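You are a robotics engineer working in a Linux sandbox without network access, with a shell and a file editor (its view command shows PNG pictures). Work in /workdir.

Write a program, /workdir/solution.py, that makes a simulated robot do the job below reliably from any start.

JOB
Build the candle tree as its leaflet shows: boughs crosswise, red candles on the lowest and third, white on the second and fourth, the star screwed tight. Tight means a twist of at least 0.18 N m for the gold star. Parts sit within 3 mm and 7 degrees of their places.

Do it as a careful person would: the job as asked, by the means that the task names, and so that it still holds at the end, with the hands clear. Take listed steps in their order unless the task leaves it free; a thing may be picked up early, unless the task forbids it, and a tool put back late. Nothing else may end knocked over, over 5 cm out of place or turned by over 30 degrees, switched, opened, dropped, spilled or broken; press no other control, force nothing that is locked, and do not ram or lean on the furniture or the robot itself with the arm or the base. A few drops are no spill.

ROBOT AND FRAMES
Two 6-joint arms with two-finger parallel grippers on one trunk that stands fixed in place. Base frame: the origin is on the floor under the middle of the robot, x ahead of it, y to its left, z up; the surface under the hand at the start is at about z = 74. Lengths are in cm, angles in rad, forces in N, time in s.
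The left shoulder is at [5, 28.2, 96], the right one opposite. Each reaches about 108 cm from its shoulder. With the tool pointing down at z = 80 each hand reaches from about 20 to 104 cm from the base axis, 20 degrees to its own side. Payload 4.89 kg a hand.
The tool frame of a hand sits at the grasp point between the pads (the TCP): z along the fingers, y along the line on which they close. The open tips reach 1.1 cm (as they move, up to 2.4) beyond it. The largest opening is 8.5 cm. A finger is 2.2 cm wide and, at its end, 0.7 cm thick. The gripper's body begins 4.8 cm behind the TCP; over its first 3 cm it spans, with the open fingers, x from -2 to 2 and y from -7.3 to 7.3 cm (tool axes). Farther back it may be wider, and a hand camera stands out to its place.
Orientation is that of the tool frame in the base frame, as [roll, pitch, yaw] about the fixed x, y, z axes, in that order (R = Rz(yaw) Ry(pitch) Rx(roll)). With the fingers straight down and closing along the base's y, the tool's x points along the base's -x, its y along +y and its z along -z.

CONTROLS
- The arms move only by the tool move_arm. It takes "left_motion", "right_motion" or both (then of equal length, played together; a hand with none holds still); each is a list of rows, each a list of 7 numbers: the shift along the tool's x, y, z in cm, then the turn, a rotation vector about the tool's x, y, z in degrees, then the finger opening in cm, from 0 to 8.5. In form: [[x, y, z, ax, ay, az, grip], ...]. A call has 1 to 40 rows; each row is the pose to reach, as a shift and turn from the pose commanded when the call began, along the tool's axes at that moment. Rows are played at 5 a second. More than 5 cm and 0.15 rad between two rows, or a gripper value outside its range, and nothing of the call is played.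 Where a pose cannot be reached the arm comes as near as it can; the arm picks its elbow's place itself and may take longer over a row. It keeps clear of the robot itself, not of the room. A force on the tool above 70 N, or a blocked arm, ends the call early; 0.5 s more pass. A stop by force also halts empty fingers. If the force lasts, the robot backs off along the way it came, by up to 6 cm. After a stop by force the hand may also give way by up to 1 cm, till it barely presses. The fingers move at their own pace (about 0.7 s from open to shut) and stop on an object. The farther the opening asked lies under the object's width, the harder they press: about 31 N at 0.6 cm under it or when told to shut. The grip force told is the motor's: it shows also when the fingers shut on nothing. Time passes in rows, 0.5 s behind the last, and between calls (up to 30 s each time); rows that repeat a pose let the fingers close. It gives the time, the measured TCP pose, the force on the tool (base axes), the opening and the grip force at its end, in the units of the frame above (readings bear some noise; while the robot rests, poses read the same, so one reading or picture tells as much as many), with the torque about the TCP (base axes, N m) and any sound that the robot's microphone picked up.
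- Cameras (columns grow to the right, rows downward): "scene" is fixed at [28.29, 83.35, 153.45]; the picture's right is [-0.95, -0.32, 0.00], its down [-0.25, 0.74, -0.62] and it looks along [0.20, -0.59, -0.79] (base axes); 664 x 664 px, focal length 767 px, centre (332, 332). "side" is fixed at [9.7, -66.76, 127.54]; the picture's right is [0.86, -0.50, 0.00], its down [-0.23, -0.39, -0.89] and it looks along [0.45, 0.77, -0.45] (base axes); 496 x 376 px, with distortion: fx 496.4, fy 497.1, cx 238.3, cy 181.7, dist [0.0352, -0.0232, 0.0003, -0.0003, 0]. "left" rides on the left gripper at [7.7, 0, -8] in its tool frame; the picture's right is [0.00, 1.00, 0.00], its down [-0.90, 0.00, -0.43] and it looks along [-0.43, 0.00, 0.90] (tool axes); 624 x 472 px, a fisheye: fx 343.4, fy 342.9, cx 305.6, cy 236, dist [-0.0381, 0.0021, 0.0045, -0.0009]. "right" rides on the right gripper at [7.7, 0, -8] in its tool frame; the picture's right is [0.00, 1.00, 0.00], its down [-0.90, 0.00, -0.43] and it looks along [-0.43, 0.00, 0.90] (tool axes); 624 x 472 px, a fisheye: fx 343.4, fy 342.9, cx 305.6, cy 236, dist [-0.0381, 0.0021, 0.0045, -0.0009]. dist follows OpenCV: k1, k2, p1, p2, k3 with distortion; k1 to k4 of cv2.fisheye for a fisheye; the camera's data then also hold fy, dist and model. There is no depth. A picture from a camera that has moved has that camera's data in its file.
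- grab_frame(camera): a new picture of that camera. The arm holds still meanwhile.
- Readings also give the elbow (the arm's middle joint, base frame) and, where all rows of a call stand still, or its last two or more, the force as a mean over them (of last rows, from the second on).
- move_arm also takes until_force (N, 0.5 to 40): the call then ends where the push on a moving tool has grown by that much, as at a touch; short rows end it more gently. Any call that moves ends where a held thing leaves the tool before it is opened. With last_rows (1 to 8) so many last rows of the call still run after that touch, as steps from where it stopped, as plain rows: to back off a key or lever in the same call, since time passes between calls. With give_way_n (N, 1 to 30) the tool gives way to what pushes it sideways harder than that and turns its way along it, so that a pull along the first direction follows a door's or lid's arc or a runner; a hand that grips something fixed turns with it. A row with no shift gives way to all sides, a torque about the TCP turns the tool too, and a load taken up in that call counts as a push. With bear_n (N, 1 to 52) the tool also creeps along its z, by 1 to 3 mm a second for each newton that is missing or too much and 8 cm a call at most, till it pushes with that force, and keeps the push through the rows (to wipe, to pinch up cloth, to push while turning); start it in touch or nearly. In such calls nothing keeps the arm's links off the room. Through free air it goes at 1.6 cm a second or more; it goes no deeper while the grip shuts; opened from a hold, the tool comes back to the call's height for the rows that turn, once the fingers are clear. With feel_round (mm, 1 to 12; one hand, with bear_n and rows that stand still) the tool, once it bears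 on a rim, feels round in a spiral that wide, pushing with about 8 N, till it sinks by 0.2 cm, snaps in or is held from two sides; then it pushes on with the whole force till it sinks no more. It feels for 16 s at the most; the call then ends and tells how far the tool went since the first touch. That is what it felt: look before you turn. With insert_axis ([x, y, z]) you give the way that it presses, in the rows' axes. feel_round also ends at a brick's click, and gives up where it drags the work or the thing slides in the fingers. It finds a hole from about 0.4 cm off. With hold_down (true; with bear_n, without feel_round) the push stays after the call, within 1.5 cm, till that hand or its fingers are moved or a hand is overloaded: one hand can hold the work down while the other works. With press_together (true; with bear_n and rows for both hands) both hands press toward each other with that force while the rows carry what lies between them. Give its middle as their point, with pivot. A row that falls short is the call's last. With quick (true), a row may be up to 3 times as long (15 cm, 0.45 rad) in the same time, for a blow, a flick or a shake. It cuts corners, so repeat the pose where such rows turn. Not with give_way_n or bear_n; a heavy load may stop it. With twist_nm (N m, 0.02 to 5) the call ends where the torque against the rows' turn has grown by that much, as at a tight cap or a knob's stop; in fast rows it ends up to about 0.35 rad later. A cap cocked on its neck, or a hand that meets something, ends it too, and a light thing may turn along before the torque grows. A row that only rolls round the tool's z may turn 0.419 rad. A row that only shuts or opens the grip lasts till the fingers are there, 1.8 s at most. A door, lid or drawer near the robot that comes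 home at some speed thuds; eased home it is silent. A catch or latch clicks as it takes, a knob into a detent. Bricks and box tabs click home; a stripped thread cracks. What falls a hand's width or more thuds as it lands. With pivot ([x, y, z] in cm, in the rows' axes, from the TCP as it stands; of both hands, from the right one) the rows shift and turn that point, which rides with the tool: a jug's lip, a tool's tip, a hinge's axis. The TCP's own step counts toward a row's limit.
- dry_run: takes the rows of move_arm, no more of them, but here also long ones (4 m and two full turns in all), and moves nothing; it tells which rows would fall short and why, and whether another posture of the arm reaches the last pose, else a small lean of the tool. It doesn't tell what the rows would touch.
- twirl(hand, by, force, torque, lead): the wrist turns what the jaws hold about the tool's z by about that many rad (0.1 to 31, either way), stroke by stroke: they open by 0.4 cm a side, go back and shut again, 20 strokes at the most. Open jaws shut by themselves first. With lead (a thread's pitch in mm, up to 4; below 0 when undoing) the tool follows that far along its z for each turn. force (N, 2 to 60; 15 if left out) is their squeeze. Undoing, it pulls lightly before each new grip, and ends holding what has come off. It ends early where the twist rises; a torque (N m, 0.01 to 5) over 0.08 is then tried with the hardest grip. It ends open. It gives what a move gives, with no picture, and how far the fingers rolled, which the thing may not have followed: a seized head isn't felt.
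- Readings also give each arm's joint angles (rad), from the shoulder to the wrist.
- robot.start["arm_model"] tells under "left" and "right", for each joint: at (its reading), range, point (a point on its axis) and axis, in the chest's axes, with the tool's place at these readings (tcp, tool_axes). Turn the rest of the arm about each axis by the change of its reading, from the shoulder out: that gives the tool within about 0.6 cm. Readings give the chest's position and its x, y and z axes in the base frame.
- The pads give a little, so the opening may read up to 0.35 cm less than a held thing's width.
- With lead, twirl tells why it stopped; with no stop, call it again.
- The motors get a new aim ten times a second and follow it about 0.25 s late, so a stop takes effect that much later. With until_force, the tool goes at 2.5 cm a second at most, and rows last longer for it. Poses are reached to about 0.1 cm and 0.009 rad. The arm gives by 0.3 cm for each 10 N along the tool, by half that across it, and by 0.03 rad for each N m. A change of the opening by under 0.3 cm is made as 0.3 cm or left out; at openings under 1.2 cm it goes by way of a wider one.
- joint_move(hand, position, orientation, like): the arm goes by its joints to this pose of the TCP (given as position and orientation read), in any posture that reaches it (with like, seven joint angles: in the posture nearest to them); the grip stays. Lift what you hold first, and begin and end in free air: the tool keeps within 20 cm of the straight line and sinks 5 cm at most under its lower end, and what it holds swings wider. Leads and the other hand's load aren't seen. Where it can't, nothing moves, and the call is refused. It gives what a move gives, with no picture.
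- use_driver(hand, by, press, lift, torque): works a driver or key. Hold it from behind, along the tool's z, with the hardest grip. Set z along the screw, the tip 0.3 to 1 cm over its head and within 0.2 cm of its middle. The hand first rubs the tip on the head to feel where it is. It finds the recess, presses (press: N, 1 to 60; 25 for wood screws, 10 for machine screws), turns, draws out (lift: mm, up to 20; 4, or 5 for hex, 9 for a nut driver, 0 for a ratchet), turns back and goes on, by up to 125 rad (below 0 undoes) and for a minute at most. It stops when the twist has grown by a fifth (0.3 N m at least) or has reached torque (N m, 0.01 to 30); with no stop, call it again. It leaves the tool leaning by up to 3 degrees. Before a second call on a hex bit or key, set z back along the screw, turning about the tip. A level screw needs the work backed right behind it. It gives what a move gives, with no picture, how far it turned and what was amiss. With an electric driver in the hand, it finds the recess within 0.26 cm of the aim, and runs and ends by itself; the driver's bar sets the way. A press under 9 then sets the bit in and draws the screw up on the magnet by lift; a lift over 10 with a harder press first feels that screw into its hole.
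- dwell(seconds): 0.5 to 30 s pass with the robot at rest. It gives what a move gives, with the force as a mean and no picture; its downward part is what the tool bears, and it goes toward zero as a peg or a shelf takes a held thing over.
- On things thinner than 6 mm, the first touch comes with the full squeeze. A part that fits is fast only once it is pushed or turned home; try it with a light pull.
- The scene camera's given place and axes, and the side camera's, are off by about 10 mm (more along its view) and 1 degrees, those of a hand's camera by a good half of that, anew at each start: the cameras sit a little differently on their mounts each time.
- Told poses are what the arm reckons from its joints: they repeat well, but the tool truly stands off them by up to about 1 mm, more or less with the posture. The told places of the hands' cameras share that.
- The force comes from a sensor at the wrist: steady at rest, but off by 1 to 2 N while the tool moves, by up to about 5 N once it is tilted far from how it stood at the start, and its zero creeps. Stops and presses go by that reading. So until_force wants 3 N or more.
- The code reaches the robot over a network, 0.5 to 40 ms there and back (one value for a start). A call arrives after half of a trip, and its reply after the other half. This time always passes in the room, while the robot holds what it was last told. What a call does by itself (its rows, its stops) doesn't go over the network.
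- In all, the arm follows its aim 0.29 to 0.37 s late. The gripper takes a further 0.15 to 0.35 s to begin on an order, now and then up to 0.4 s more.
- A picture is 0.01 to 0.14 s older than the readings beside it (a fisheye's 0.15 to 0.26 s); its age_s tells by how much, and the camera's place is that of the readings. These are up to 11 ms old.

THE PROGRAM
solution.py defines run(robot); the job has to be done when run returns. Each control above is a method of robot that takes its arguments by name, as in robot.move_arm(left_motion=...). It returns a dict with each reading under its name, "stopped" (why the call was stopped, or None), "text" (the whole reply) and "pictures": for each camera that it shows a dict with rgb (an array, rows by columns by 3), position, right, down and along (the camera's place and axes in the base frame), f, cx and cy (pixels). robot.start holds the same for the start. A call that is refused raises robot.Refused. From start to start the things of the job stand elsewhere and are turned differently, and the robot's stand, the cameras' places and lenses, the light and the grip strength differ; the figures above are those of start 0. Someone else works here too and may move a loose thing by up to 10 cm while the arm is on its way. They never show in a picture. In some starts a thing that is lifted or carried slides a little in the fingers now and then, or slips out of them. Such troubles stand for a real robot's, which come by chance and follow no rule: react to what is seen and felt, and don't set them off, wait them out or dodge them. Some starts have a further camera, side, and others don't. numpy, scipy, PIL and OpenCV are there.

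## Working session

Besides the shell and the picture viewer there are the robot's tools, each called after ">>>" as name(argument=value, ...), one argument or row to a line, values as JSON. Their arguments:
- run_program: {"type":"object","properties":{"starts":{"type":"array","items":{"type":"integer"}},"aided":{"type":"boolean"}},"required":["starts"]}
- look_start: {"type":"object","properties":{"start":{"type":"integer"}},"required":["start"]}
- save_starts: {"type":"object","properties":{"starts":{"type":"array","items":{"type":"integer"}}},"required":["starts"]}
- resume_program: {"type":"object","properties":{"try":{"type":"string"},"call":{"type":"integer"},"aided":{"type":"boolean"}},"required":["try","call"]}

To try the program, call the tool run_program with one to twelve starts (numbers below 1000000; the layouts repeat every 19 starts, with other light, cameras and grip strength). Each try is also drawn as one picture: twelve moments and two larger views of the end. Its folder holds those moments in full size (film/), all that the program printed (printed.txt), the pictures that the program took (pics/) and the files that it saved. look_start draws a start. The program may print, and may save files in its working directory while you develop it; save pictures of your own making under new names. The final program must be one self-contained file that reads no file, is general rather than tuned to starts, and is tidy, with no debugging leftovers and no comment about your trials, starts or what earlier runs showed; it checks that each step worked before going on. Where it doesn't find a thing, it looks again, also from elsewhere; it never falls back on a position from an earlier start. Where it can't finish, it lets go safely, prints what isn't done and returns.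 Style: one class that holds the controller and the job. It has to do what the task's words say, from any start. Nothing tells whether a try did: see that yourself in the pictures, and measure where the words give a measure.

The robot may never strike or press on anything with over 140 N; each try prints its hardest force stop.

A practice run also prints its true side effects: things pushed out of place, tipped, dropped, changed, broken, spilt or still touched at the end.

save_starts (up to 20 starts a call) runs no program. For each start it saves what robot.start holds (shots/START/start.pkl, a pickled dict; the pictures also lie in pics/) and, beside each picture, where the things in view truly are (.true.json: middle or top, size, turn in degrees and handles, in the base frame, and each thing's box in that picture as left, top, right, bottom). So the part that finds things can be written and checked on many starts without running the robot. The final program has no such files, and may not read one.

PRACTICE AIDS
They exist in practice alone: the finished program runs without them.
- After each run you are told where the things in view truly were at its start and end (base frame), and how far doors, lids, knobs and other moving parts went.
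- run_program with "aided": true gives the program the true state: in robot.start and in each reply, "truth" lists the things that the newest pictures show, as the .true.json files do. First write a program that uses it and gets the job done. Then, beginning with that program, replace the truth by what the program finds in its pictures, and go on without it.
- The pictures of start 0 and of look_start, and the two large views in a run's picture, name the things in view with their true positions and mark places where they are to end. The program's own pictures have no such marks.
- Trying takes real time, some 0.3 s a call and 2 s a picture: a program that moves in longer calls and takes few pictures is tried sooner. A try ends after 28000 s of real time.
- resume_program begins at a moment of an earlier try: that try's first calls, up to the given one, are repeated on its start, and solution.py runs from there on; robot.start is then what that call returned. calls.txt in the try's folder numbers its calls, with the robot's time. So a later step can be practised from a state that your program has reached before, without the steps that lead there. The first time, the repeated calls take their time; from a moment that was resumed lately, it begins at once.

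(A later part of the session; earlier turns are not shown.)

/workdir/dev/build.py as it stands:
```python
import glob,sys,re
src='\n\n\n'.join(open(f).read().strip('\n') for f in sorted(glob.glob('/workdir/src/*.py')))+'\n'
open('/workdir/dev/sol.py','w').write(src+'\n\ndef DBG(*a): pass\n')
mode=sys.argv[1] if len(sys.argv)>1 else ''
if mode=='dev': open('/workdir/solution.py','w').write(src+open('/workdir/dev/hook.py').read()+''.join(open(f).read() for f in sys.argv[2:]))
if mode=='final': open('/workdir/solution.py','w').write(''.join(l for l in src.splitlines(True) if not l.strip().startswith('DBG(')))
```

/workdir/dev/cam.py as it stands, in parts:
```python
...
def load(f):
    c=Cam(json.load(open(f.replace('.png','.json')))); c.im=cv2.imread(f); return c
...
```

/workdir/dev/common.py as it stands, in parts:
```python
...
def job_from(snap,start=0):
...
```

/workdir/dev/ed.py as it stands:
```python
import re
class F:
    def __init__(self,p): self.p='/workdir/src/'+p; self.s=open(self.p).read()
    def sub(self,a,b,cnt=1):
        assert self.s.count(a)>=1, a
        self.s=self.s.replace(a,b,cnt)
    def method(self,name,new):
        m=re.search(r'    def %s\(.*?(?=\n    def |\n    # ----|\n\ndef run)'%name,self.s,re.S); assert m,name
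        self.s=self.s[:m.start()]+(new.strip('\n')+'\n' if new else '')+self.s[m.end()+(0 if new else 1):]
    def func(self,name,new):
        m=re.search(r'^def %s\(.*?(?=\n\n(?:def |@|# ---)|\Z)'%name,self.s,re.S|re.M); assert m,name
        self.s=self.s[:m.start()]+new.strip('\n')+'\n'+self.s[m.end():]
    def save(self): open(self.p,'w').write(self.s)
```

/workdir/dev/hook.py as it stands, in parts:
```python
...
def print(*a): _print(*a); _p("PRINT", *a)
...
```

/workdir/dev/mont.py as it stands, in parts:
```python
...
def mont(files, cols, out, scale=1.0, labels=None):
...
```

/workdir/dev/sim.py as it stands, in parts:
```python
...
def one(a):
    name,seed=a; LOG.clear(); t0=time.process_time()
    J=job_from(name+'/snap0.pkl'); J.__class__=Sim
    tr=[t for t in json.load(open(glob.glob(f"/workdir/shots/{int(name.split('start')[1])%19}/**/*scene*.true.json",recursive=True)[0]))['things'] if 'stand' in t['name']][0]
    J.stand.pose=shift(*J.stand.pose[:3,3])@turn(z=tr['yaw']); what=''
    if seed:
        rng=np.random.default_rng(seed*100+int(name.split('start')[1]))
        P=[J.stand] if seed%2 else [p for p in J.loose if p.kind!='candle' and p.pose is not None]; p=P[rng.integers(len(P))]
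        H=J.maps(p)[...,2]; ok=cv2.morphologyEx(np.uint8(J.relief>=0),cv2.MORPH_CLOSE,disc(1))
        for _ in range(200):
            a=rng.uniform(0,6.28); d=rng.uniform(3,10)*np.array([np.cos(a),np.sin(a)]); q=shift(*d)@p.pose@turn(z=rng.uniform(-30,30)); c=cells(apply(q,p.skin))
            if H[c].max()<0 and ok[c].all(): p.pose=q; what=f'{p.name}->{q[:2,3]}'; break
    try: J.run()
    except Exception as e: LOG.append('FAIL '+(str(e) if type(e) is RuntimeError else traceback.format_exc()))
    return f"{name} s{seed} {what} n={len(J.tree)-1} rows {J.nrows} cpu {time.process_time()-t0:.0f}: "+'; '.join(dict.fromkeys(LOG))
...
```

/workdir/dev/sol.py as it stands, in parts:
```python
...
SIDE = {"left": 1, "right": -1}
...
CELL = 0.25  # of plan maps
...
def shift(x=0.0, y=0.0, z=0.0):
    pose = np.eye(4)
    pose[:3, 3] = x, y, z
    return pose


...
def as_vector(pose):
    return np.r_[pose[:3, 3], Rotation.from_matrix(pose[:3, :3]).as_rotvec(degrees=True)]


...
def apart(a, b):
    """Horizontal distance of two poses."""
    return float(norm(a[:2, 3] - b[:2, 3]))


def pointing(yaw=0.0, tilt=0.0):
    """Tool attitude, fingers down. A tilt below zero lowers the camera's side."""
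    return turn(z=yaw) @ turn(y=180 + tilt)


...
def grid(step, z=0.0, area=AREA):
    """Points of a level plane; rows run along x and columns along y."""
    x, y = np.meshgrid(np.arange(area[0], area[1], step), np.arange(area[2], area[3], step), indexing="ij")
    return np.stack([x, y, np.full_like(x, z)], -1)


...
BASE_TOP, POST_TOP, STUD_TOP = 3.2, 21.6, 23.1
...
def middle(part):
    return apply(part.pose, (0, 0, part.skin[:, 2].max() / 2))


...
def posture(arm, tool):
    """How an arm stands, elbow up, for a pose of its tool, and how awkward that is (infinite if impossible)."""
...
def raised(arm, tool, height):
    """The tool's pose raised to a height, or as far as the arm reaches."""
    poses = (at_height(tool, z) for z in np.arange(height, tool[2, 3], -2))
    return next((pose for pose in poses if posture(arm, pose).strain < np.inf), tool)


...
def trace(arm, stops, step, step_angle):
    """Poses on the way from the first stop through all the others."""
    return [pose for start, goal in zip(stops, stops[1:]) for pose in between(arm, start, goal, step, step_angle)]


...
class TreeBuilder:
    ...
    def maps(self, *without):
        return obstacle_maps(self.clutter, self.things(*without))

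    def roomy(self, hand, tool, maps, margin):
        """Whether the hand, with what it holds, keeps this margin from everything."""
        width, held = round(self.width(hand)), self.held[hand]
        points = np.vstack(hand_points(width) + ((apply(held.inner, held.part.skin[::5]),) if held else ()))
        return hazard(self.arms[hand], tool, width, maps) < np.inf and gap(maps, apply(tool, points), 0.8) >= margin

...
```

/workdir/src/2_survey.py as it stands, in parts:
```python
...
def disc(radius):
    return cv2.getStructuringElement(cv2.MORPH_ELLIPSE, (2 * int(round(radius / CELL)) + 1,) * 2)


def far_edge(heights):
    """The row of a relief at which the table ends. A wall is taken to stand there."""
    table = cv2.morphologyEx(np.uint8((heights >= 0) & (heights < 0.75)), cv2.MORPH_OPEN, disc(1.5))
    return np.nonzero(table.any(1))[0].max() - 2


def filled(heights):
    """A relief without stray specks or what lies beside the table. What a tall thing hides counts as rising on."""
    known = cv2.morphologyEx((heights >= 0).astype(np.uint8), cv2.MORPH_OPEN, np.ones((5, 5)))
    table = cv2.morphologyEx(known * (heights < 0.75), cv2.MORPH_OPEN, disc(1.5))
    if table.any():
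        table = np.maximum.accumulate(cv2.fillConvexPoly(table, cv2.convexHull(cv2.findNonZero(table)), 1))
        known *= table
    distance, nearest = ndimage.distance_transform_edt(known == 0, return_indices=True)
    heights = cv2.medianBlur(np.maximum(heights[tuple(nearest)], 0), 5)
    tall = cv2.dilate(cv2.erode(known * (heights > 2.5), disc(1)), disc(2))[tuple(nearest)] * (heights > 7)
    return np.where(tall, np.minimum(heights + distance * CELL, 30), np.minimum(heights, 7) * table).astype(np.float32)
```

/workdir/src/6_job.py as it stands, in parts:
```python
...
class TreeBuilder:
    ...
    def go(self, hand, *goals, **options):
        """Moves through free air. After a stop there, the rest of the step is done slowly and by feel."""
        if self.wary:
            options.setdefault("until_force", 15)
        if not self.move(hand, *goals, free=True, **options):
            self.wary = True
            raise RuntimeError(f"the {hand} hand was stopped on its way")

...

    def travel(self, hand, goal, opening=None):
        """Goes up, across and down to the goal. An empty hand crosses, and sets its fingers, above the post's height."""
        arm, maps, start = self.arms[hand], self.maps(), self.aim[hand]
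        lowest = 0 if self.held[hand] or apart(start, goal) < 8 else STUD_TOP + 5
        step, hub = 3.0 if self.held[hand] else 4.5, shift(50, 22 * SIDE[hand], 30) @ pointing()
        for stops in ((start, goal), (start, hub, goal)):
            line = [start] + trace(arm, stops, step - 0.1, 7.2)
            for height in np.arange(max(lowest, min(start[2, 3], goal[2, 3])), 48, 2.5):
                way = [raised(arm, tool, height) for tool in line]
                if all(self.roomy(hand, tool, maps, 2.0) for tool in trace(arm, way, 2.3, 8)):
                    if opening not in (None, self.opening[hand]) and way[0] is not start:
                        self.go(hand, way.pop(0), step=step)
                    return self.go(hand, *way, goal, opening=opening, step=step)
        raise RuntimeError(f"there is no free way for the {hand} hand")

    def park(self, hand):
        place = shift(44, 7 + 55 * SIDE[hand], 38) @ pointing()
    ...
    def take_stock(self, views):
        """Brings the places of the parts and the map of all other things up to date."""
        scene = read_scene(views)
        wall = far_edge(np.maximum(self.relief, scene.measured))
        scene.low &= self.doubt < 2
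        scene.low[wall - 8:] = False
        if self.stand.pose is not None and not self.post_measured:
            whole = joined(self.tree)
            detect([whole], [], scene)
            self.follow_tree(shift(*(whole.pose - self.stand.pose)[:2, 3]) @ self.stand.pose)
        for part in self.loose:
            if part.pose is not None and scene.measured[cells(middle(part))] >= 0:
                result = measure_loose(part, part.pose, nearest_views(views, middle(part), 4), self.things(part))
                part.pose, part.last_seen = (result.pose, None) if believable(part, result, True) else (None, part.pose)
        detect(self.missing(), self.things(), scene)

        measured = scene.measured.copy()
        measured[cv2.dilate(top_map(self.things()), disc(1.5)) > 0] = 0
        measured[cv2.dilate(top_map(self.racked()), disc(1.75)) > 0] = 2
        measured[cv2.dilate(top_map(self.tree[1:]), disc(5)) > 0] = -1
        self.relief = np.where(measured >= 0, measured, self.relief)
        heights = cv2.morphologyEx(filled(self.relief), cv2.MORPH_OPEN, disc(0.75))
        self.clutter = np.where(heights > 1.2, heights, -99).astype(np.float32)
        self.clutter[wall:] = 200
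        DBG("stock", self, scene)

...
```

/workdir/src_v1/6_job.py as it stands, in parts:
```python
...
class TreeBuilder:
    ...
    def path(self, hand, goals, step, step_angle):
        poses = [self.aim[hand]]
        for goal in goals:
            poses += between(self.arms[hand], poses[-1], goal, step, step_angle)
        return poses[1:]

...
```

View /tmp/a.png

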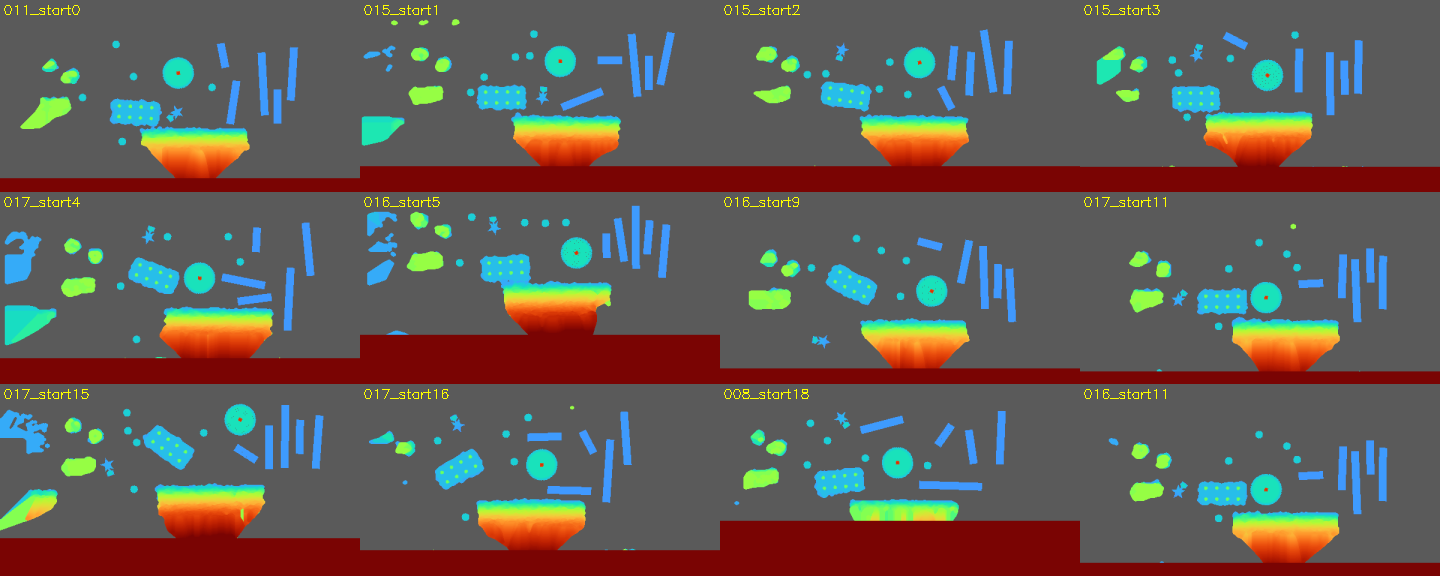

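```bash
cd /workdir/dev && cat > e.py <<'E'
from ed import F
s=F('2_survey.py')
s.sub('''    return np.where(tall, np.minimum(heights + distance * CELL, 30), np.minimum(heights, 7) * table).astype(np.float32)''',
'''    slope = 1.2 * grid(CELL)[..., 0]
    behind = np.maximum.accumulate(np.where(tall * known, heights - slope, -999)) + slope
    heights = np.where(tall, heights + distance * CELL, np.minimum(heights, 7) * table)
    return np.minimum(np.where(known, heights, np.maximum(heights, behind)), 30).astype(np.float32)''')
s.save()
E
python e.py && cd .. && cat > /tmp/r.py <<'E'
import sys; sys.path.insert(0,'/workdir/dev')
from common import *
f = lambda H: np.where((H < 0)[..., None], 90, cv2.applyColorMap(np.uint8(np.sqrt(np.clip(H, 0, 30) / 30) * 255), cv2.COLORMAP_TURBO)).astype(np.uint8)
R=[];names='011_start0 015_start1 015_start2 015_start3 017_start4 016_start5 016_start9 017_start11 017_start15 017_start16'.split()
for a in names:
    p=f'/workdir/runs/{a}/snap0.pkl'; S=pickle.load(open(p,'rb'))
    h=cv2.morphologyEx(filled(S['relief']), cv2.MORPH_OPEN, disc(0.75)); c=np.where(h>1.2,h,-99).astype(np.float32); c[far_edge(S['relief']):]=200; S['clutter']=c; pickle.dump(S,open(p,'wb'))
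    R.append(cv2.resize(f(job_from(a+'/snap0.pkl').maps()[...,0]),None,fx=0.5,fy=0.5,interpolation=cv2.INTER_AREA))
mont(R,4,'/tmp/a.png',labels=names)
E
python /tmp/r.py; time OMP_NUM_THREADS=1 python dev/sim.py "[0,2]" 011_start0 015_start1 015_start2 015_start3 017_start4 016_start5 016_start9 017_start11 017_start15 017_start16
```

```text
011_start0 s0  n=19 rows 2704 cpu 34: aside star [ 53. -20.]
011_start0 s2 26 cm bough->[53.2  41.78] n=19 rows 2748 cpu 35: aside star [ 53. -20.]
015_start1 s0  n=19 rows 2948 cpu 34: aside bead [38. -8.]; aside star [74. -8.]
015_start1 s2 14 cm bough->[44.   53.86] n=19 rows 2944 cpu 33: aside bead [38. -8.]; aside star [74. -8.]
015_start2 s0  n=19 rows 2900 cpu 32: aside 14 cm bough [65. 46.]; aside bead [38. -2.]; OUT left 18 cm bough
015_start2 s2 18 cm bough->[42.45 42.12] n=19 rows 3054 cpu 36: aside 26 cm bough [62. 46.]; aside 14 cm bough [41. 49.]; aside bead [38. -2.]; aside 18 cm bough [53. 40.]
015_start3 s0  n=19 rows 2717 cpu 26: aside 18 cm bough [41. 34.]
015_start3 s2 14 cm bough->[49.   45.37] n=19 rows 2672 cpu 26: aside 18 cm bough [53. 37.]
017_start4 s0  n=19 rows 2824 cpu 37: aside 18 cm bough [50. 46.]; aside stand [54.81 20.35]
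017_start4 s2 bead->[41.26 23.16] n=9 rows 3760 cpu 55: aside 18 cm bough [50. 46.]; aside stand [54.81 20.35]; aside bead [38. 34.]; !there is no free way for the right hand.; !no bead was found.; The job is not done: no bead was found. Not on the tree:
016_start5 s0  n=19 rows 2908 cpu 33: aside 10 cm bough [59. 49.]
016_start5 s2 star->[31.59 -1.14] n=18 rows 4426 cpu 49: aside 10 cm bough [59. 49.]; !there is no room to handle the star.; !no star was found.; The job is not done: no star was found. Not on the tree:
016_start9 s0  n=19 rows 2582 cpu 28: 
016_start9 s2 bead->[44.55 -1.97] n=19 rows 2611 cpu 28: 
017_start11 s0  n=19 rows 2771 cpu 42: aside stand [61.56 13.39]
017_start11 s2 22 cm bough->[61.11 60.38] n=19 rows 2766 cpu 42: aside stand [61.56 13.39]
017_start15 s0  n=19 rows 3032 cpu 27: aside 18 cm bough [56. 55.]
017_start15 s2 bead->[48.92 -8.99] n=19 rows 3059 cpu 27: aside 18 cm bough [56. 55.]
017_start16 s0  n=19 rows 2978 cpu 36: aside 18 cm bough [77. 40.]; aside bead [ 44. -11.]; aside 14 cm bough [35. -8.]
017_start16 s2 bead->[33.14 -0.48] n=19 rows 3018 cpu 37: aside 18 cm bough [77. 40.]; aside bead [ 44. -11.]; aside 14 cm bough [59. 34.]
real	6m3.243s
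user	11m38.955s
sys	0m1.930s
```

View /tmp/a.png

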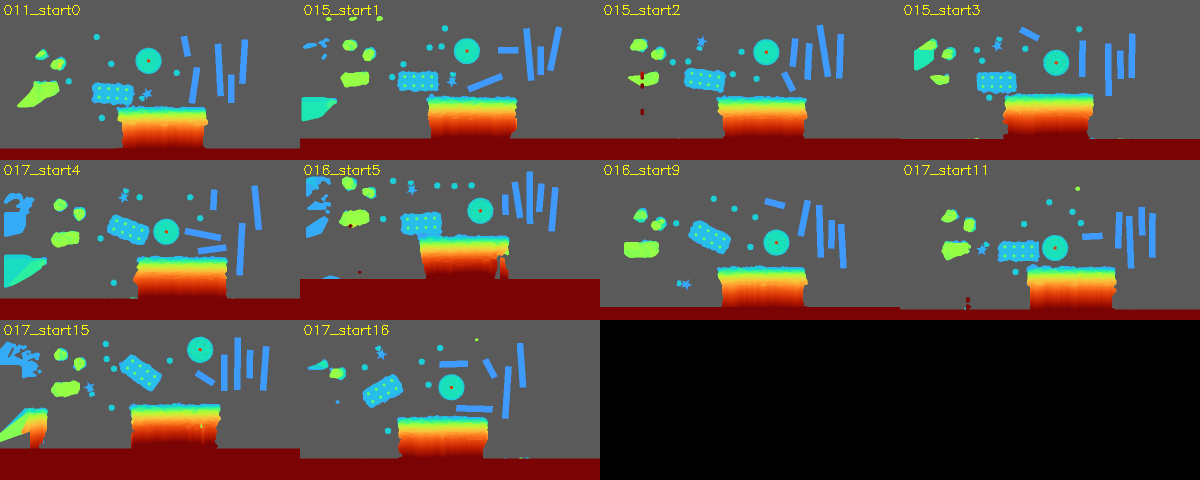

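```bash
cd /workdir/dev && cat > e.py <<'E'
from ed import F
s=F('2_survey.py')
s.sub('''    slope = 1.2 * grid(CELL)[..., 0]
    behind = np.maximum.accumulate(np.where(tall * known, heights - slope, -999)) + slope
''','''    slope, strip = 1.2 * grid(CELL)[..., 0], np.ones((1, 33))
    fronts = np.where(cv2.morphologyEx(tall * known, cv2.MORPH_OPEN, strip), heights - slope, -999)
    behind = cv2.morphologyEx(np.maximum.accumulate(fronts) + slope, cv2.MORPH_CLOSE, strip)
''')
s.save()
E
python e.py && cd .. && python /tmp/r.py && cat > /tmp/s.py <<'E'
import sys; sys.path.insert(0,'/workdir/dev')
import sim; from sim import *
class Stop(Exception): pass
def pr(s,*a):
    if 'Trying' in s:
        tb=sys.exc_info()[2]; print(s,[f.name for f in traceback.extract_tb(tb)])
        while tb.tb_next: tb=tb.tb_next
        L=tb.tb_frame.f_locals; J=L['self']
        pickle.dump({k:([(p.name,p.pose,None,p.host and p.host.name,p.seat) for p in v] if isinstance(v,list) else v) for k,v in vars(J).items() if k in('tree','loose','relief','clutter','aim')},open(f'/workdir/runs/{sys.argv[1]}/snapx.pkl','wb'))
        for k in ('start','goal'):
            if k in L: print(k,as_vector(L[k]@inv(pointing())), J.roomy(L['hand'],L[k],L['maps'],2.0), raised(L['arm'],L[k],46)[2,3], posture(L['arm'],L[k]).strain)
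        if 'line' in L:
            for stops in ((L['start'],L['goal']),(L['start'],L['hub'],L['goal'])):
                for t in trace(L['arm'],stops,6,20):
                    t=raised(L['arm'],t,35); print(as_vector(t@inv(pointing())),posture(L['arm'],t).strain,J.roomy(L['hand'],t,L['maps'],2.0))
        print([(p.name,middle(p)) for p in J.loose if p.pose is not None], J.held['left'] is not None, J.held['right'] is not None)
        os._exit(0)
sol.print=pr
one((sys.argv[1],int(sys.argv[2])))
E
export OMP_NUM_THREADS=1; python -u /tmp/s.py 017_start4 2 > /tmp/o1 & sleep 2; OMP_NUM_THREADS=1 python -u /tmp/s.py 016_start5 2; wait; cat /tmp/o1
```

```text
Trying again: there is no room to handle the star. ['persist', 'add', 'fetch']
[('star', array([35.2 , -0.6 ,  1.27]))] False False
Trying again: there is no free way for the right hand. ['persist', 'add', 'fetch', 'pick', 'take_hold', 'take_hold', 'travel']
start [ 44. -48.  38.   0.   0.   0.] True 46.0 0.0
goal [ 84.53  -7.32  12.83   5.16 -37.76  15.  ] False 46.0 0.0
[ 47.68 -44.3   35.71   0.89  -3.34   1.42] 0.0 True
[ 51.37 -40.6   35.     1.69  -6.7    2.83] 0.0 True
[ 55.05 -36.91  35.     2.41 -10.08   4.24] 0.0 True
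[ 58.74 -33.21  35.     3.05 -13.48   5.63] 0.0 True
[ 62.42 -29.51  35.     3.6  -16.9    7.02] 0.0 True
[ 66.11 -25.81  35.     4.07 -20.34   8.4 ] 0.0 True
[ 69.79 -22.12  35.     4.46 -23.8    9.76] 0.0 True
[ 73.48 -18.42  35.     4.76 -27.27  11.1 ] 0.0 True
[ 77.16 -14.72  35.     4.98 -30.75  12.43] 0.0 True
[ 80.85 -11.02  35.     5.11 -34.25  13.72] 0.0 True
[ 84.53  -7.32  35.     5.16 -37.76  15.  ] 0.0 False
[ 45.2 -42.8  36.4   0.    0.    0. ] 0.0 True
[ 46.4 -37.6  35.    0.    0.    0. ] 0.0 True
[ 47.6 -32.4  35.    0.    0.    0. ] 0.0 True
[ 48.8 -27.2  35.    0.    0.    0. ] 0.0 True
[ 50. -22.  35.   0.   0.   0.] 0.0 True
[ 54.93 -19.9   35.     1.36  -5.26   2.22] 0.0 True
[ 59.87 -17.81  35.     2.51 -10.57   4.44] 0.0 True
[ 64.8  -15.71  35.     3.45 -15.92   6.63] 0.0 True
[ 69.73 -13.61  35.     4.19 -21.33   8.79] 0.0 True
[ 74.67 -11.52  35.     4.73 -26.77  10.91] 0.0 True
[ 79.6   -9.42  35.     5.05 -32.25  12.99] 0.0 True
[ 84.53  -7.32  35.     5.16 -37.76  15.  ] 0.0 False
[('14 cm bough', array([64.57, 40.98,  0.6 ])), ('10 cm bough', array([39.83, 41.74,  0.6 ])), ('star', array([37.95, -3.04,  1.3 ])), ('red candle', array([57.64,  0.09,  3.25])), ('red candle', array([50.27, -6.75,  3.25])), ('white candle', array([54.44, -8.27,  3.25])), ('white candle', array([55.99, -4.01,  3.25])), ('bead', array([38.56,  4.67,  1.25])), ('bead', array([81.31, -8.22,  1.25])), ('bead', array([ 59.11, -14.86,   1.25]))] False False
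```

```bash
cd /workdir/dev && cat > e.py <<'E'
from ed import F
s=F('2_survey.py')
s.sub("[0].max() - 2","[0].max() - 5")
s.save()
s=F('6_job.py')
s.method('travel','''
    def travel(self, hand, goal, opening=None):
        """Goes up, across and down to the goal. An empty hand crosses, and sets its fingers, above the tree's top."""
        arm, maps, start = self.arms[hand], self.maps(), self.aim[hand]
        low = 0 if self.held[hand] or apart(start, goal) < 8 else STUD_TOP + 5
        step, hub = 3.0 if self.held[hand] else 4.5, shift(50, 22 * SIDE[hand], 30) @ pointing()
        for stops, margin, lowest in (([goal], 2.0, low), ([hub, goal], 2.0, low), ([goal], 0.25, 36)):
            line = [start] + trace(arm, [start] + stops, step - 0.1, 7.2)
            for height in np.arange(max(lowest, min(start[2, 3], goal[2, 3])), 48, 2.5):
                way = [raised(arm, tool, height) for tool in line]
                if all(self.roomy(hand, tool, maps, margin) for tool in trace(arm, way, 2.3, 8)):
                    if opening not in (None, self.opening[hand]) and way[0] is not start:
                        self.go(hand, way.pop(0), step=step)
                    return self.go(hand, *way, goal, opening=opening, step=step)
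        raise RuntimeError(f"there is no free way for the {hand} hand")
''')
s.sub("scene.low[wall - 8:]","scene.low[wall - 6:]")
s.save()
E
python e.py && cd .. && sed -i 's|q=shift(\*d)@p.pose@turn(z=rng.uniform(-30,30))|q=shift(*d)@shift(*p.pose[:2,3])@turn(z=rng.uniform(-30,30))@shift(*-p.pose[:2,3])@p.pose|' dev/sim.py && python /tmp/r.py && time OMP_NUM_THREADS=1 python dev/sim.py "[2,4,6]" 017_start4 016_start5 016_start9 017_start11 017_start16 011_start0 015_start1 015_start3 | cut -c1-260
```

```text
017_start4 s2 bead->[41.26 23.16] n=19 rows 2949 cpu 40: aside 18 cm bough [50. 46.]; aside stand [54.81 20.35]; aside bead [38. 34.]
017_start4 s4 bead->[44.05 36.49] n=19 rows 2829 cpu 37: aside 18 cm bough [50. 46.]; aside stand [54.81 20.35]
017_start4 s6 18 cm bough->[61.03 32.99] n=19 rows 2722 cpu 34: aside stand [54.81 20.35]
016_start5 s2 star->[31.59 -1.14] n=19 rows 2906 cpu 33: aside 10 cm bough [59. 49.]
016_start5 s4 14 cm bough->[35.3  54.95] n=19 rows 2926 cpu 31: aside 10 cm bough [59. 49.]
016_start5 s6 18 cm bough->[32.04 43.98] n=19 rows 3011 cpu 31: aside 10 cm bough [59. 49.]; aside 18 cm bough [38. 49.]
016_start9 s2 bead->[44.55 -1.97] n=19 rows 2611 cpu 25: 
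016_start9 s4 22 cm bough->[64.15 59.19] n=19 rows 2531 cpu 25: 
016_start9 s6 bead->[ 46.93 -28.13] n=19 rows 2626 cpu 26: 
017_start11 s2 22 cm bough->[61.11 60.38] n=19 rows 2766 cpu 39: aside stand [61.56 13.39]
017_start11 s4 18 cm bough->[59.59 40.53] n=19 rows 2766 cpu 42: aside stand [61.56 13.39]
017_start11 s6 bead->[53.2 20.4] n=19 rows 2775 cpu 42: aside stand [61.56 13.39]
017_start16 s2 bead->[33.14 -0.48] n=19 rows 3018 cpu 36: aside 18 cm bough [77. 40.]; aside bead [ 44. -11.]; aside 14 cm bough [59. 34.]
017_start16 s4 bead->[47.52 -0.49] n=19 rows 2868 cpu 30: aside 18 cm bough [77. 40.]; aside 14 cm bough [ 38. -14.]
017_start16 s6 10 cm bough->[48.28 25.2 ] n=19 rows 3056 cpu 36: aside 18 cm bough [77. 40.]; aside bead [ 44. -11.]; aside 14 cm bough [38. 31.]
011_start0 s2 26 cm bough->[53.2  41.78] n=19 rows 2749 cpu 36: aside star [ 53. -20.]
011_start0 s4 bead->[ 58.49 -27.18] n=19 rows 2678 cpu 35: aside star [ 53. -20.]
011_start0 s6 14 cm bough->[69.77 51.66] n=19 rows 2705 cpu 35: aside star [ 53. -20.]
015_start1 s2 14 cm bough->[44.   53.86] n=19 rows 2943 cpu 35: aside bead [38. -8.]; aside star [74. -8.]
015_start1 s4 10 cm bough->[42.54 41.3 ] n=19 rows 2945 cpu 35: aside bead [38. -8.]; aside star [74. -8.]
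015_start1 s6 14 cm bough->[57.93 55.45] n=19 rows 2909 cpu 34: aside bead [38. -8.]; aside star [74. -8.]
015_start3 s2 14 cm bough->[49.   45.37] n=19 rows 2672 cpu 27: aside 18 cm bough [53. 37.]
015_start3 s4 bead->[39.04 22.57] n=19 rows 2716 cpu 27: aside 18 cm bough [41. 34.]
015_start3 s6 26 cm bough->[64.38 39.33] n=19 rows 2719 cpu 27: aside 18 cm bough [41. 34.]
real	6m46.291s
user	13m19.322s
sys	0m2.160s
```

```bash
cd /workdir && python dev/build.py dev
```

```text
(no output)
```

>>> run_program(
  starts=[6,7,8,10,12,13],
  aided=true,
)

```text
start 6: the program ran to its end; ended at 1253 s after 730 calls; force stops 0; side effects: none; picture: runs/019_start6/film.png
truly, at the start (base frame, cm): red tree stand middle [42.1, 16.9, 85.5], turned 85.0 degrees; longest green bough middle [38.0, 48.8, 74.6], turned -3.0 degrees; red candle middle [47.8, 1.9, 77.3], turned 93.0 degrees; red candle middle [52.5, -2.4, 77.3], turned 93.0 degrees; wooden bead middle [32.1, 30.1, 75.2], turned 103.0 degrees; long green bough middle [35.2, 61.6, 74.6], turned 0.0 degrees; white candle middle [48.3, -7.1, 77.3], turned 93.0 degrees; white candle middle [53.0, -11.4, 77.3], turned 93.0 degrees; wooden bead middle [31.0, -3.9, 75.2], turned 135.0 degrees; middle green bough middle [46.1, 40.3, 74.6], turned 4.0 degrees; red candle middle [48.5, -11.6, 77.3], turned 93.0 degrees; red candle middle [52.3, 2.1, 77.3], turned 93.0 degrees; wooden bead middle [37.2, -16.5, 75.2], turned -39.0 degrees; short green bough middle [41.8, 55.7, 74.6], turned -10.0 degrees; white candle middle [48.0, -2.6, 77.3], turned 93.0 degrees; white candle middle [52.7, -6.9, 77.3], turned 93.0 degrees
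truly, at the end (base frame, cm): red tree stand middle [42.1, 16.9, 85.5], turned 85.0 degrees; longest green bough middle [42.1, 16.9, 77.8], turned 85.0 degrees; red candle middle [43.2, 28.2, 80.2], turned 88.0 degrees; red candle middle [42.8, 24.3, 87.6], turned 74.0 degrees; wooden bead middle [42.1, 16.9, 83.3], turned -143.0 degrees; long green bough middle [42.1, 16.9, 81.5], turned 174.0 degrees; white candle middle [47.5, 16.2, 91.3], turned 89.0 degrees; white candle middle [51.5, 15.8, 83.9], turned -140.0 degrees; wooden bead middle [42.1, 16.9, 87.0], turned -5.0 degrees; middle green bough middle [42.1, 16.9, 85.2], turned 84.0 degrees; red candle middle [41.4, 9.6, 87.6], turned -141.0 degrees; red candle middle [41.0, 5.6, 80.2], turned 131.0 degrees; wooden bead middle [42.1, 16.9, 94.4], turned 27.0 degrees; short green bough middle [42.1, 16.9, 88.9], turned 173.0 degrees; white candle middle [32.8, 18.0, 83.9], turned 174.0 degrees; white candle middle [36.7, 17.5, 91.3], turned 90.0 degrees
The candle tree is built and its star is tight.

start 7: the program ran to its end; ended at 1227 s after 725 calls; force stops 0; side effects: none; picture: runs/019_start7/film.png
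truly, at the start (base frame, cm): red tree stand middle [45.1, 16.5, 85.5], turned -88.0 degrees; longest green bough middle [46.5, 46.0, 74.6], turned 10.0 degrees; red candle middle [54.9, -4.7, 77.3], turned 88.0 degrees; red candle middle [59.3, -9.3, 77.3], turned 88.0 degrees; wooden bead middle [53.6, -25.3, 75.2], turned 105.0 degrees; long green bough middle [52.8, 53.8, 74.6], turned 5.0 degrees; white candle middle [54.7, -13.7, 77.3], turned 88.0 degrees; white candle middle [59.0, -18.3, 77.3], turned 88.0 degrees; wooden bead middle [43.0, 3.8, 75.2], turned 45.0 degrees; middle green bough middle [46.0, 38.3, 74.6], turned -3.0 degrees; red candle middle [54.5, -18.2, 77.3], turned 88.0 degrees; red candle middle [59.4, -4.8, 77.3], turned 88.0 degrees; wooden bead middle [40.7, -7.8, 75.2], turned 97.0 degrees; short green bough middle [36.4, 29.8, 74.6], turned -149.0 degrees; white candle middle [54.8, -9.2, 77.3], turned 88.0 degrees; white candle middle [59.2, -13.8, 77.3], turned 88.0 degrees
truly, at the end (base frame, cm): red tree stand middle [45.1, 16.5, 85.5], turned -88.0 degrees; longest green bough middle [45.0, 16.5, 77.8], turned 93.0 degrees; red candle middle [45.4, 9.1, 87.6], turned -28.0 degrees; red candle middle [44.8, 23.8, 87.6], turned 45.0 degrees; wooden bead middle [45.0, 16.4, 94.4], turned 91.0 degrees; long green bough middle [45.1, 16.4, 81.5], turned 2.0 degrees; white candle middle [39.7, 16.3, 91.3], turned 148.0 degrees; white candle middle [35.6, 16.2, 83.9], turned 46.0 degrees; wooden bead middle [45.1, 16.5, 87.0], turned 153.0 degrees; middle green bough middle [45.1, 16.5, 85.2], turned 92.0 degrees; red candle middle [45.6, 5.1, 80.2], turned 137.0 degrees; red candle middle [44.5, 27.9, 80.2], turned 47.0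 degrees; wooden bead middle [45.1, 16.5, 90.7], turned -170.0 degrees; short green bough middle [45.1, 16.4, 88.9], turned -179.0 degrees; white candle middle [50.4, 16.5, 91.3], turned 106.0 degrees; white candle middle [54.5, 16.7, 83.9], turned -44.0 degrees
The candle tree is built and its star is tight.

start 8: the program ran to its end; ended at 1496 s after 879 calls; force stops 0; side effects: none; picture: runs/019_start8/film.png
truly, at the start (base frame, cm): red tree stand middle [52.6, 24.0, 85.5], turned -152.0 degrees; longest green bough middle [45.6, 44.0, 74.6], turned 1.0 degrees; red candle middle [49.2, -4.1, 77.3], turned 106.0 degrees; red candle middle [54.7, -7.2, 77.3], turned 106.0 degrees; wooden bead middle [40.0, 15.8, 75.2], turned 144.0 degrees; long green bough middle [48.2, 57.3, 74.6], turned 3.0 degrees; white candle middle [51.6, -12.7, 77.3], turned 106.0 degrees; white candle middle [57.2, -15.8, 77.3], turned 106.0 degrees; wooden bead middle [56.9, 5.6, 75.2], turned -178.0 degrees; middle green bough middle [37.7, 37.0, 74.6], turned 6.0 degrees; red candle middle [52.9, -17.1, 77.3], turned 106.0 degrees; red candle middle [53.5, -2.8, 77.3], turned 106.0 degrees; wooden bead middle [32.5, -22.1, 75.2], turned 153.0 degrees; short green bough middle [45.8, 50.2, 74.6], turned -11.0 degrees; white candle middle [50.4, -8.4, 77.3], turned 106.0 degrees; white candle middle [56.0, -11.5, 77.3], turned 106.0 degrees
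truly, at the end (base frame, cm): red tree stand middle [52.6, 23.9, 85.5], turned -152.0 degrees; longest green bough middle [52.7, 24.0, 77.8], turned 118.0 degrees; red candle middle [49.2, 30.5, 87.6], turned 87.0 degrees; red candle middle [56.1, 17.4, 87.6], turned 164.0 degrees; wooden bead middle [52.6, 24.0, 79.6], turned 142.0 degrees; long green bough middle [52.7, 23.9, 81.5], turned 28.0 degrees; white candle middle [44.4, 19.6, 83.9], turned 88.0 degrees; white candle middle [47.9, 21.4, 91.3], turned 179.0 degrees; wooden bead middle [52.7, 23.9, 87.0], turned 178.0 degrees; middle green bough middle [52.7, 24.0, 85.2], turned 118.0 degrees; red candle middle [58.0, 13.9, 80.2], turned 73.0 degrees; red candle middle [47.3, 34.0, 80.2], turned 163.0 degrees; wooden bead middle [52.6, 24.0, 83.3], turned -102.0 degrees; short green bough middle [52.7, 23.9, 88.9], turned -152.0 degrees; white candle middle [61.0, 28.3, 83.9], turned 73.0 degrees; white candle middle [57.4, 26.5, 91.3], turned 103.0 degrees
Trying again: the 18 cm bough slipped out of the fingers.
Trying again: the bead does not go down the post.
Trying again: the bead slipped out of the fingers.
Trying again: the 18 cm bough slipped out of the fingers.
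Trying again: the star slipped out of the fingers.
The candle tree is built and its star is tight.

start 10: the program ran to its end; ended at 1550 s after 906 calls; force stops 0; side effects: tr candle1a on the floor; picture: runs/019_start10/film.png
truly, at the start (base frame, cm): red tree stand middle [38.8, 27.1, 85.5], turned 178.0 degrees; longest green bough middle [57.3, 54.7, 74.6], turned -4.0 degrees; red candle middle [51.6, 2.9, 77.3], turned 73.0 degrees; red candle middle [54.6, -2.7, 77.3], turned 73.0 degrees; wooden bead middle [49.8, 23.3, 75.2], turned -102.0 degrees; long green bough middle [42.6, 67.3, 74.6], turned 2.0 degrees; white candle middle [49.0, -5.7, 77.3], turned 73.0 degrees; white candle middle [52.0, -11.3, 77.3], turned 73.0 degrees; wooden bead middle [39.7, 15.1, 75.2], turned 147.0 degrees; middle green bough middle [38.8, 41.7, 74.6], turned 24.0 degrees; red candle middle [47.7, -10.0, 77.3], turned 73.0 degrees; red candle middle [55.9, 1.6, 77.3], turned 73.0 degrees; wooden bead middle [61.2, -17.7, 75.2], turned 5.0 degrees; short green bough middle [48.1, 62.2, 74.6], turned -1.0 degrees; white candle middle [50.3, -1.4, 77.3], turned 73.0 degrees; white candle middle [53.3, -7.0, 77.3], turned 73.0 degrees
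truly, at the end (base frame, cm): red tree stand middle [38.7, 27.1, 85.5], turned 178.0 degrees; longest green bough middle [38.7, 27.1, 77.8], turned 178.0 degrees; red candle middle [50.1, 26.6, 80.2], turned 56.0 degrees; red candle middle [46.1, 26.7, 87.6], turned 86.0 degrees; wooden bead middle [38.8, 27.1, 90.7], turned -78.0 degrees; long green bough middle [38.7, 27.0, 81.5], turned 88.0 degrees; white candle middle [1.2, 40.4, 0.7], turned -79.0 degrees; white candle middle [38.4, 17.7, 83.9], turned 86.0 degrees; wooden bead middle [38.8, 27.0, 79.6], turned -141.0 degrees; middle green bough middle [38.7, 27.0, 85.2], turned -3.0 degrees; red candle middle [31.3, 27.4, 87.6], turned 86.0 degrees; red candle middle [27.3, 27.5, 80.2], turned -49.0 degrees; wooden bead middle [38.7, 27.1, 87.0], turned -50.0 degrees; short green bough middle [38.8, 27.0, 88.9], turned -94.0 degrees; white candle middle [39.1, 36.5, 83.9], turned 41.0 degrees; white candle middle [38.4, 21.6, 91.3], turned 143.0 degrees
Trying again: the 26 cm bough does not show on the tree.
Trying again: the 26 cm bough does not show on the tree.
Trying again: the 22 cm bough slipped out of the fingers.
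Trying again: there is no room to handle the white candle.
Trying again: there is no room to handle the white candle.
Trying again: there is no room to handle the white candle.
Trying again: there is no room to handle the white candle.
Trying again: there is no room to handle the white candle.
Trying again: there is no room to handle the white candle.
Trying again: there is no room to handle the white candle.
Trying again: there is no room to handle the white candle.
The job is not done: there is no room to handle the white candle. Not on the tree: white candle

start 12: the program ran to its end; ended at 1238 s after 751 calls; force stops 0; side effects: none; picture: runs/019_start12/film.png
truly, at the start (base frame, cm): red tree stand middle [51.6, 13.7, 85.5], turned 58.0 degrees; longest green bough middle [57.3, 44.6, 74.6], turned 174.0 degrees; red candle middle [57.1, -12.8, 77.3], turned 93.0 degrees; red candle middle [61.8, -17.1, 77.3], turned 93.0 degrees; wooden bead middle [50.2, -12.8, 75.2], turned -9.0 degrees; long green bough middle [52.8, 51.5, 74.6], turned -4.0 degrees; white candle middle [57.6, -21.8, 77.3], turned 93.0 degrees; white candle middle [62.3, -26.1, 77.3], turned 93.0 degrees; wooden bead middle [62.2, 1.2, 75.2], turned -20.0 degrees; middle green bough middle [50.1, 32.9, 74.6], turned -38.0 degrees; red candle middle [57.8, -26.3, 77.3], turned 93.0 degrees; red candle middle [61.6, -12.6, 77.3], turned 93.0 degrees; wooden bead middle [49.6, 1.1, 75.2], turned 38.0 degrees; short green bough middle [64.8, 28.1, 74.6], turned -90.0 degrees; white candle middle [57.3, -17.3, 77.3], turned 93.0 degrees; white candle middle [62.1, -21.6, 77.3], turned 93.0 degrees
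truly, at the end (base frame, cm): red tree stand middle [51.6, 13.7, 85.5], turned 58.0 degrees; longest green bough middle [51.6, 13.6, 77.8], turned 58.0 degrees; red candle middle [55.4, 20.0, 87.6], turned 150.0 degrees; red candle middle [45.6, 3.9, 80.2], turned 105.0 degrees; wooden bead middle [51.6, 13.7, 90.7], turned 7.0 degrees; long green bough middle [51.6, 13.7, 81.5], turned 148.0 degrees; white candle middle [43.5, 18.6, 83.9], turned 149.0 degrees; white candle middle [47.0, 16.5, 91.3], turned 94.0 degrees; wooden bead middle [51.6, 13.7, 83.3], turned -50.0 degrees; middle green bough middle [51.6, 13.6, 85.2], turned 58.0 degrees; red candle middle [47.7, 7.4, 87.6], turned 110.0 degrees; red candle middle [57.5, 23.3, 80.2], turned 62.0 degrees; wooden bead middle [51.5, 13.7, 79.6], turned -24.0 degrees; short green bough middle [51.6, 13.7, 88.9], turned -32.0 degrees; white candle middle [56.2, 10.8, 91.3], turned 96.0 degrees; white candle middle [59.5, 8.7, 83.9], turned 149.0 degrees
Trying again: the 26 cm bough slipped out of the fingers.
The candle tree is built and its star is tight.

start 13: the program ran to its end; ended at 1232 s after 712 calls; force stops 0; side effects: none; picture: runs/019_start13/film.png
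truly, at the start (base frame, cm): red tree stand middle [56.6, 2.4, 85.5], turned -180.0 degrees; longest green bough middle [52.1, 40.1, 74.6], turned -2.0 degrees; red candle middle [50.6, -13.6, 77.3], turned 88.0 degrees; red candle middle [54.9, -18.2, 77.3], turned 88.0 degrees; wooden bead middle [46.5, -7.1, 75.2], turned -73.0 degrees; long green bough middle [47.7, 52.0, 74.6], turned 2.0 degrees; white candle middle [50.3, -22.6, 77.3], turned 88.0 degrees; white candle middle [54.7, -27.2, 77.3], turned 88.0 degrees; wooden bead middle [45.3, -1.1, 75.2], turned -158.0 degrees; middle green bough middle [43.8, 28.3, 74.6], turned -27.0 degrees; red candle middle [50.2, -27.1, 77.3], turned 88.0 degrees; red candle middle [55.1, -13.7, 77.3], turned 88.0 degrees; wooden bead middle [39.3, 4.2, 75.2], turned 44.0 degrees; short green bough middle [47.3, 46.7, 74.6], turned 1.0 degrees; white candle middle [50.4, -18.1, 77.3], turned 88.0 degrees; white candle middle [54.8, -22.7, 77.3], turned 88.0 degrees
truly, at the end (base frame, cm): red tree stand middle [56.6, 2.4, 85.5], turned -180.0 degrees; longest green bough middle [56.6, 2.4, 77.8], turned -89.0 degrees; red candle middle [56.8, -9.0, 80.2], turned 44.0 degrees; red candle middle [56.6, -5.0, 87.6], turned -17.0 degrees; wooden bead middle [56.6, 2.4, 83.3], turned -89.0 degrees; long green bough middle [56.6, 2.4, 81.5], turned -179.0 degrees; white candle middle [51.2, 2.4, 91.3], turned 57.0 degrees; white candle middle [66.0, 2.5, 83.9], turned -45.0 degrees; wooden bead middle [56.6, 2.4, 79.6], turned -126.0 degrees; middle green bough middle [56.6, 2.4, 85.2], turned 90.0 degrees; red candle middle [56.6, 9.7, 87.6], turned 179.0 degrees; red candle middle [56.4, 13.7, 80.2], turned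 45.0 degrees; wooden bead middle [56.6, 2.4, 87.0], turned 26.0 degrees; short green bough middle [56.6, 2.4, 88.9], turned -180.0 degrees; white candle middle [47.2, 2.2, 83.9], turned -46.0 degrees; white candle middle [62.0, 2.4, 91.3], turned 89.0 degrees
Trying again: the 18 cm bough is not where it was.
The candle tree is built and its star is tight.
```

```bash
cd /workdir && python dev/rep.py 019
```

```text
== 019_start10 19  t 1292 cpu 105 twist 12 [0.23, 0.25, 0.26]
   tree=0.72 treeerr=0.15 loc.bough=0.9 newest=0.6 loc.bead=0.69 held=0.61 push=3.5 sits=0.16 loc.red=0.92 bough=0.35 loc.white=0.63 loc.star=0.86 pass=0.74
   #0 plan 26 cm bough 0 Non; #0 aside 26 cm bough [ 71. -11. 0.6] -0.29; #0 aside bead [56. 13. 1.25] 0.65; #2 !the 26 cm bough does not show on the tree. x2; #3 dry x5; #4 aside 18 cm bough [44. 52. 0.6] -0.13; #4 !the 22 cm bough slipped out of the fingers.; #8 plan 18 cm bough 0 Non; #8 aside 18 cm bough [56. 52. 0.6] -0.42; #8 plan 18 cm bough 2 ('left', 3.64; #8 seated True -0.30 [ ; #16 seated True -0.17 [-; #18 plan star 0 Non; star 22.12; #19 HEARD heard: thud, thud; #19 sits white candle [-0.02 -0.09 -0.51 6.8 -1.7 -0.03] 0.21 0.00; #19 sits white candle [ 0. -0.01 -0.17 0.31 -0.12 -0.01] 0.16 0.00; #19 plan white candle 0 Non; #19 !there is no room to handle the white candle.; #19 plan white candle 0 Non; #19 !there is no room to handle the white candle.; #19 plan white candle 0 Non; #19 !there is no room to handle the white candle.; #19 plan white candle 0 Non; #19 !there is no room to handle the white candle.; #19 plan white candle 0 Non; #19 !there is no room to handle the white candle.; #19 plan white candle 0 Non; #19 !there is no room to handle the white candle.; #19 plan white candle 0 Non
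== 019_start12 19  t 1051 cpu 100 twist 12 [0.23, 0.24, 0.26]
   tree=0.77 treeerr=0.14 loc.bough=0.91 newest=0.57 sits=0.0 held=0.0 push=2.0 loc.bead=0.68 loc.red=0.94 bough=0.74 loc.white=0.59 loc.star=0.57 pass=0.7
   #0 !the 26 cm bough slipped out of the fingers.; #0 sits 26 cm bough [-0.01 -0.01 0.12 0.39 -0.69 0.63] 0.06 0.15; #10 sits red candle [ 0. 0. 0. -0. 0. 0.] 0.00 0.00; #12 plan 14 cm bough 4 ('left', 3.36; #12 seated True -0.37 [ ; #18 plan star 0 Non; star 22.19; #19 PRINT The candle tree is built and its star is tight.
== 019_start13 19  t 1053 cpu 97 twist 10 [-0.09, 0.2, 0.28]
   tree=0.74 treeerr=0.17 loc.bough=0.39 newest=0.05 held=0.74 push=3.6 sits=0.78 loc.bead=0.72 loc.red=0.89 bough=0.91 loc.white=0.59 loc.star=0.63 pass=0.74
   #8 !the 18 cm bough is not where it was.; #18 plan star 0 Non; star 22.3; #19 PRINT The candle tree is built and its star is tight.
== 019_start6 19  t 1072 cpu 94 twist 10 [-0.06, 0.22, 0.26]
   tree=0.74 treeerr=0.19 loc.bough=0.91 newest=0.68 held=0.0 push=3.3 sits=0.58 loc.bead=0.71 loc.red=0.86 bough=0.56 loc.white=0.69 loc.star=0.73 pass=0.64
   #0 aside 10 cm bough [29. 40. 0.6] 0.80; #1 dry x2; #7 rise 0.8; #7 sits white candle [ 0.01 -0.02 0.09 0.03 0.48 -0.01] 0.58 0.00; #8 plan 18 cm bough 0 Non; #8 aside 18 cm bough [56. 49. 0.6] 0.55; #13 dry; #18 plan star 0 Non; #18 slid [-0.0, -0.04, 0.02, 0.01, 2.1, -0.02]; star 22.23; #19 PRINT The candle tree is built and its star is tight.
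== 019_start7 19  t 1039 cpu 93 twist 11 [0.19, 0.25, 0.28]
   tree=0.68 treeerr=0.12 loc.bead=0.65 newest=0.61 loc.bough=0.86 held=0.0 push=1.8 sits=0.74 loc.red=0.91 bough=0.82 loc.white=0.67 loc.star=0.84 pass=0.84
   #0 plan 26 cm bough 8 ('left', 5.1; #0 aside bead [32. -5. 1.25] 0.11; #0 plan 26 cm bough 8 ('left', 5.1; #6 rise 0.83 x2; #6 rise 0.81; #8 plan 18 cm bough 16 ('left', 3.5; #9 slid [-0.06, -0.0, 0.07, 0.0, 2.16, -0.0]; #12 slid [-0.04, 0.03, -0.15, -0.0, 2.12, -0.03]; #12 seated True -0.20 [1; #13 slid [-0.06, -0.0, 0.02, -0.0, 2.07, 0.0]; #18 plan star 0 Non; star 22.19; #19 PRINT The candle tree is built and its star is tight.
== 019_start8 19  t 1309 cpu 121 twist 11 [-0.25, 0.14, 0.32]
   tree=0.75 treeerr=0.3 loc.bough=0.77 newest=0.65 held=0.0 push=4.1 sits=0.0 loc.bead=0.68 loc.red=0.92 bough=0.81 loc.white=0.61 loc.star=0.85 pass=0.84
   #0 plan 26 cm bough 18 ('left', 3.62; #0 aside 18 cm bough [65. 52. 0.6] -0.11; #0 !the 18 cm bough slipped out of the fingers.; #0 plan 26 cm bough 18 ('left', 3.64; #5 snag 20.21; #5 snag 20.16; #5 seated False 12.76 [; #5 !the bead does not go down the post.; #5 !the bead slipped out of the fingers.; #8 plan 18 cm bough 0 Non; #8 aside 18 cm bough [35. 43. 0.6] 0.59; #8 !the 18 cm bough slipped out of the fingers.; #8 slid [-0.05, 0.11, -0.04, 0.05, 3.31, -0.17]; #8 seated True 0.20 [-0; #10 sits red candle [-0. 0. -0. 0. -0. 0.] 0.00 0.00; #12 slid [-0.11, 0.09, -0.06, 0.05, 4.38, -0.09]; #18 plan star 0 Non; #18 !the star slipped out of the fingers.; #18 plan star 0 Non; star 22.26; #19 PRINT The candle tree is built and its star is tight.
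```

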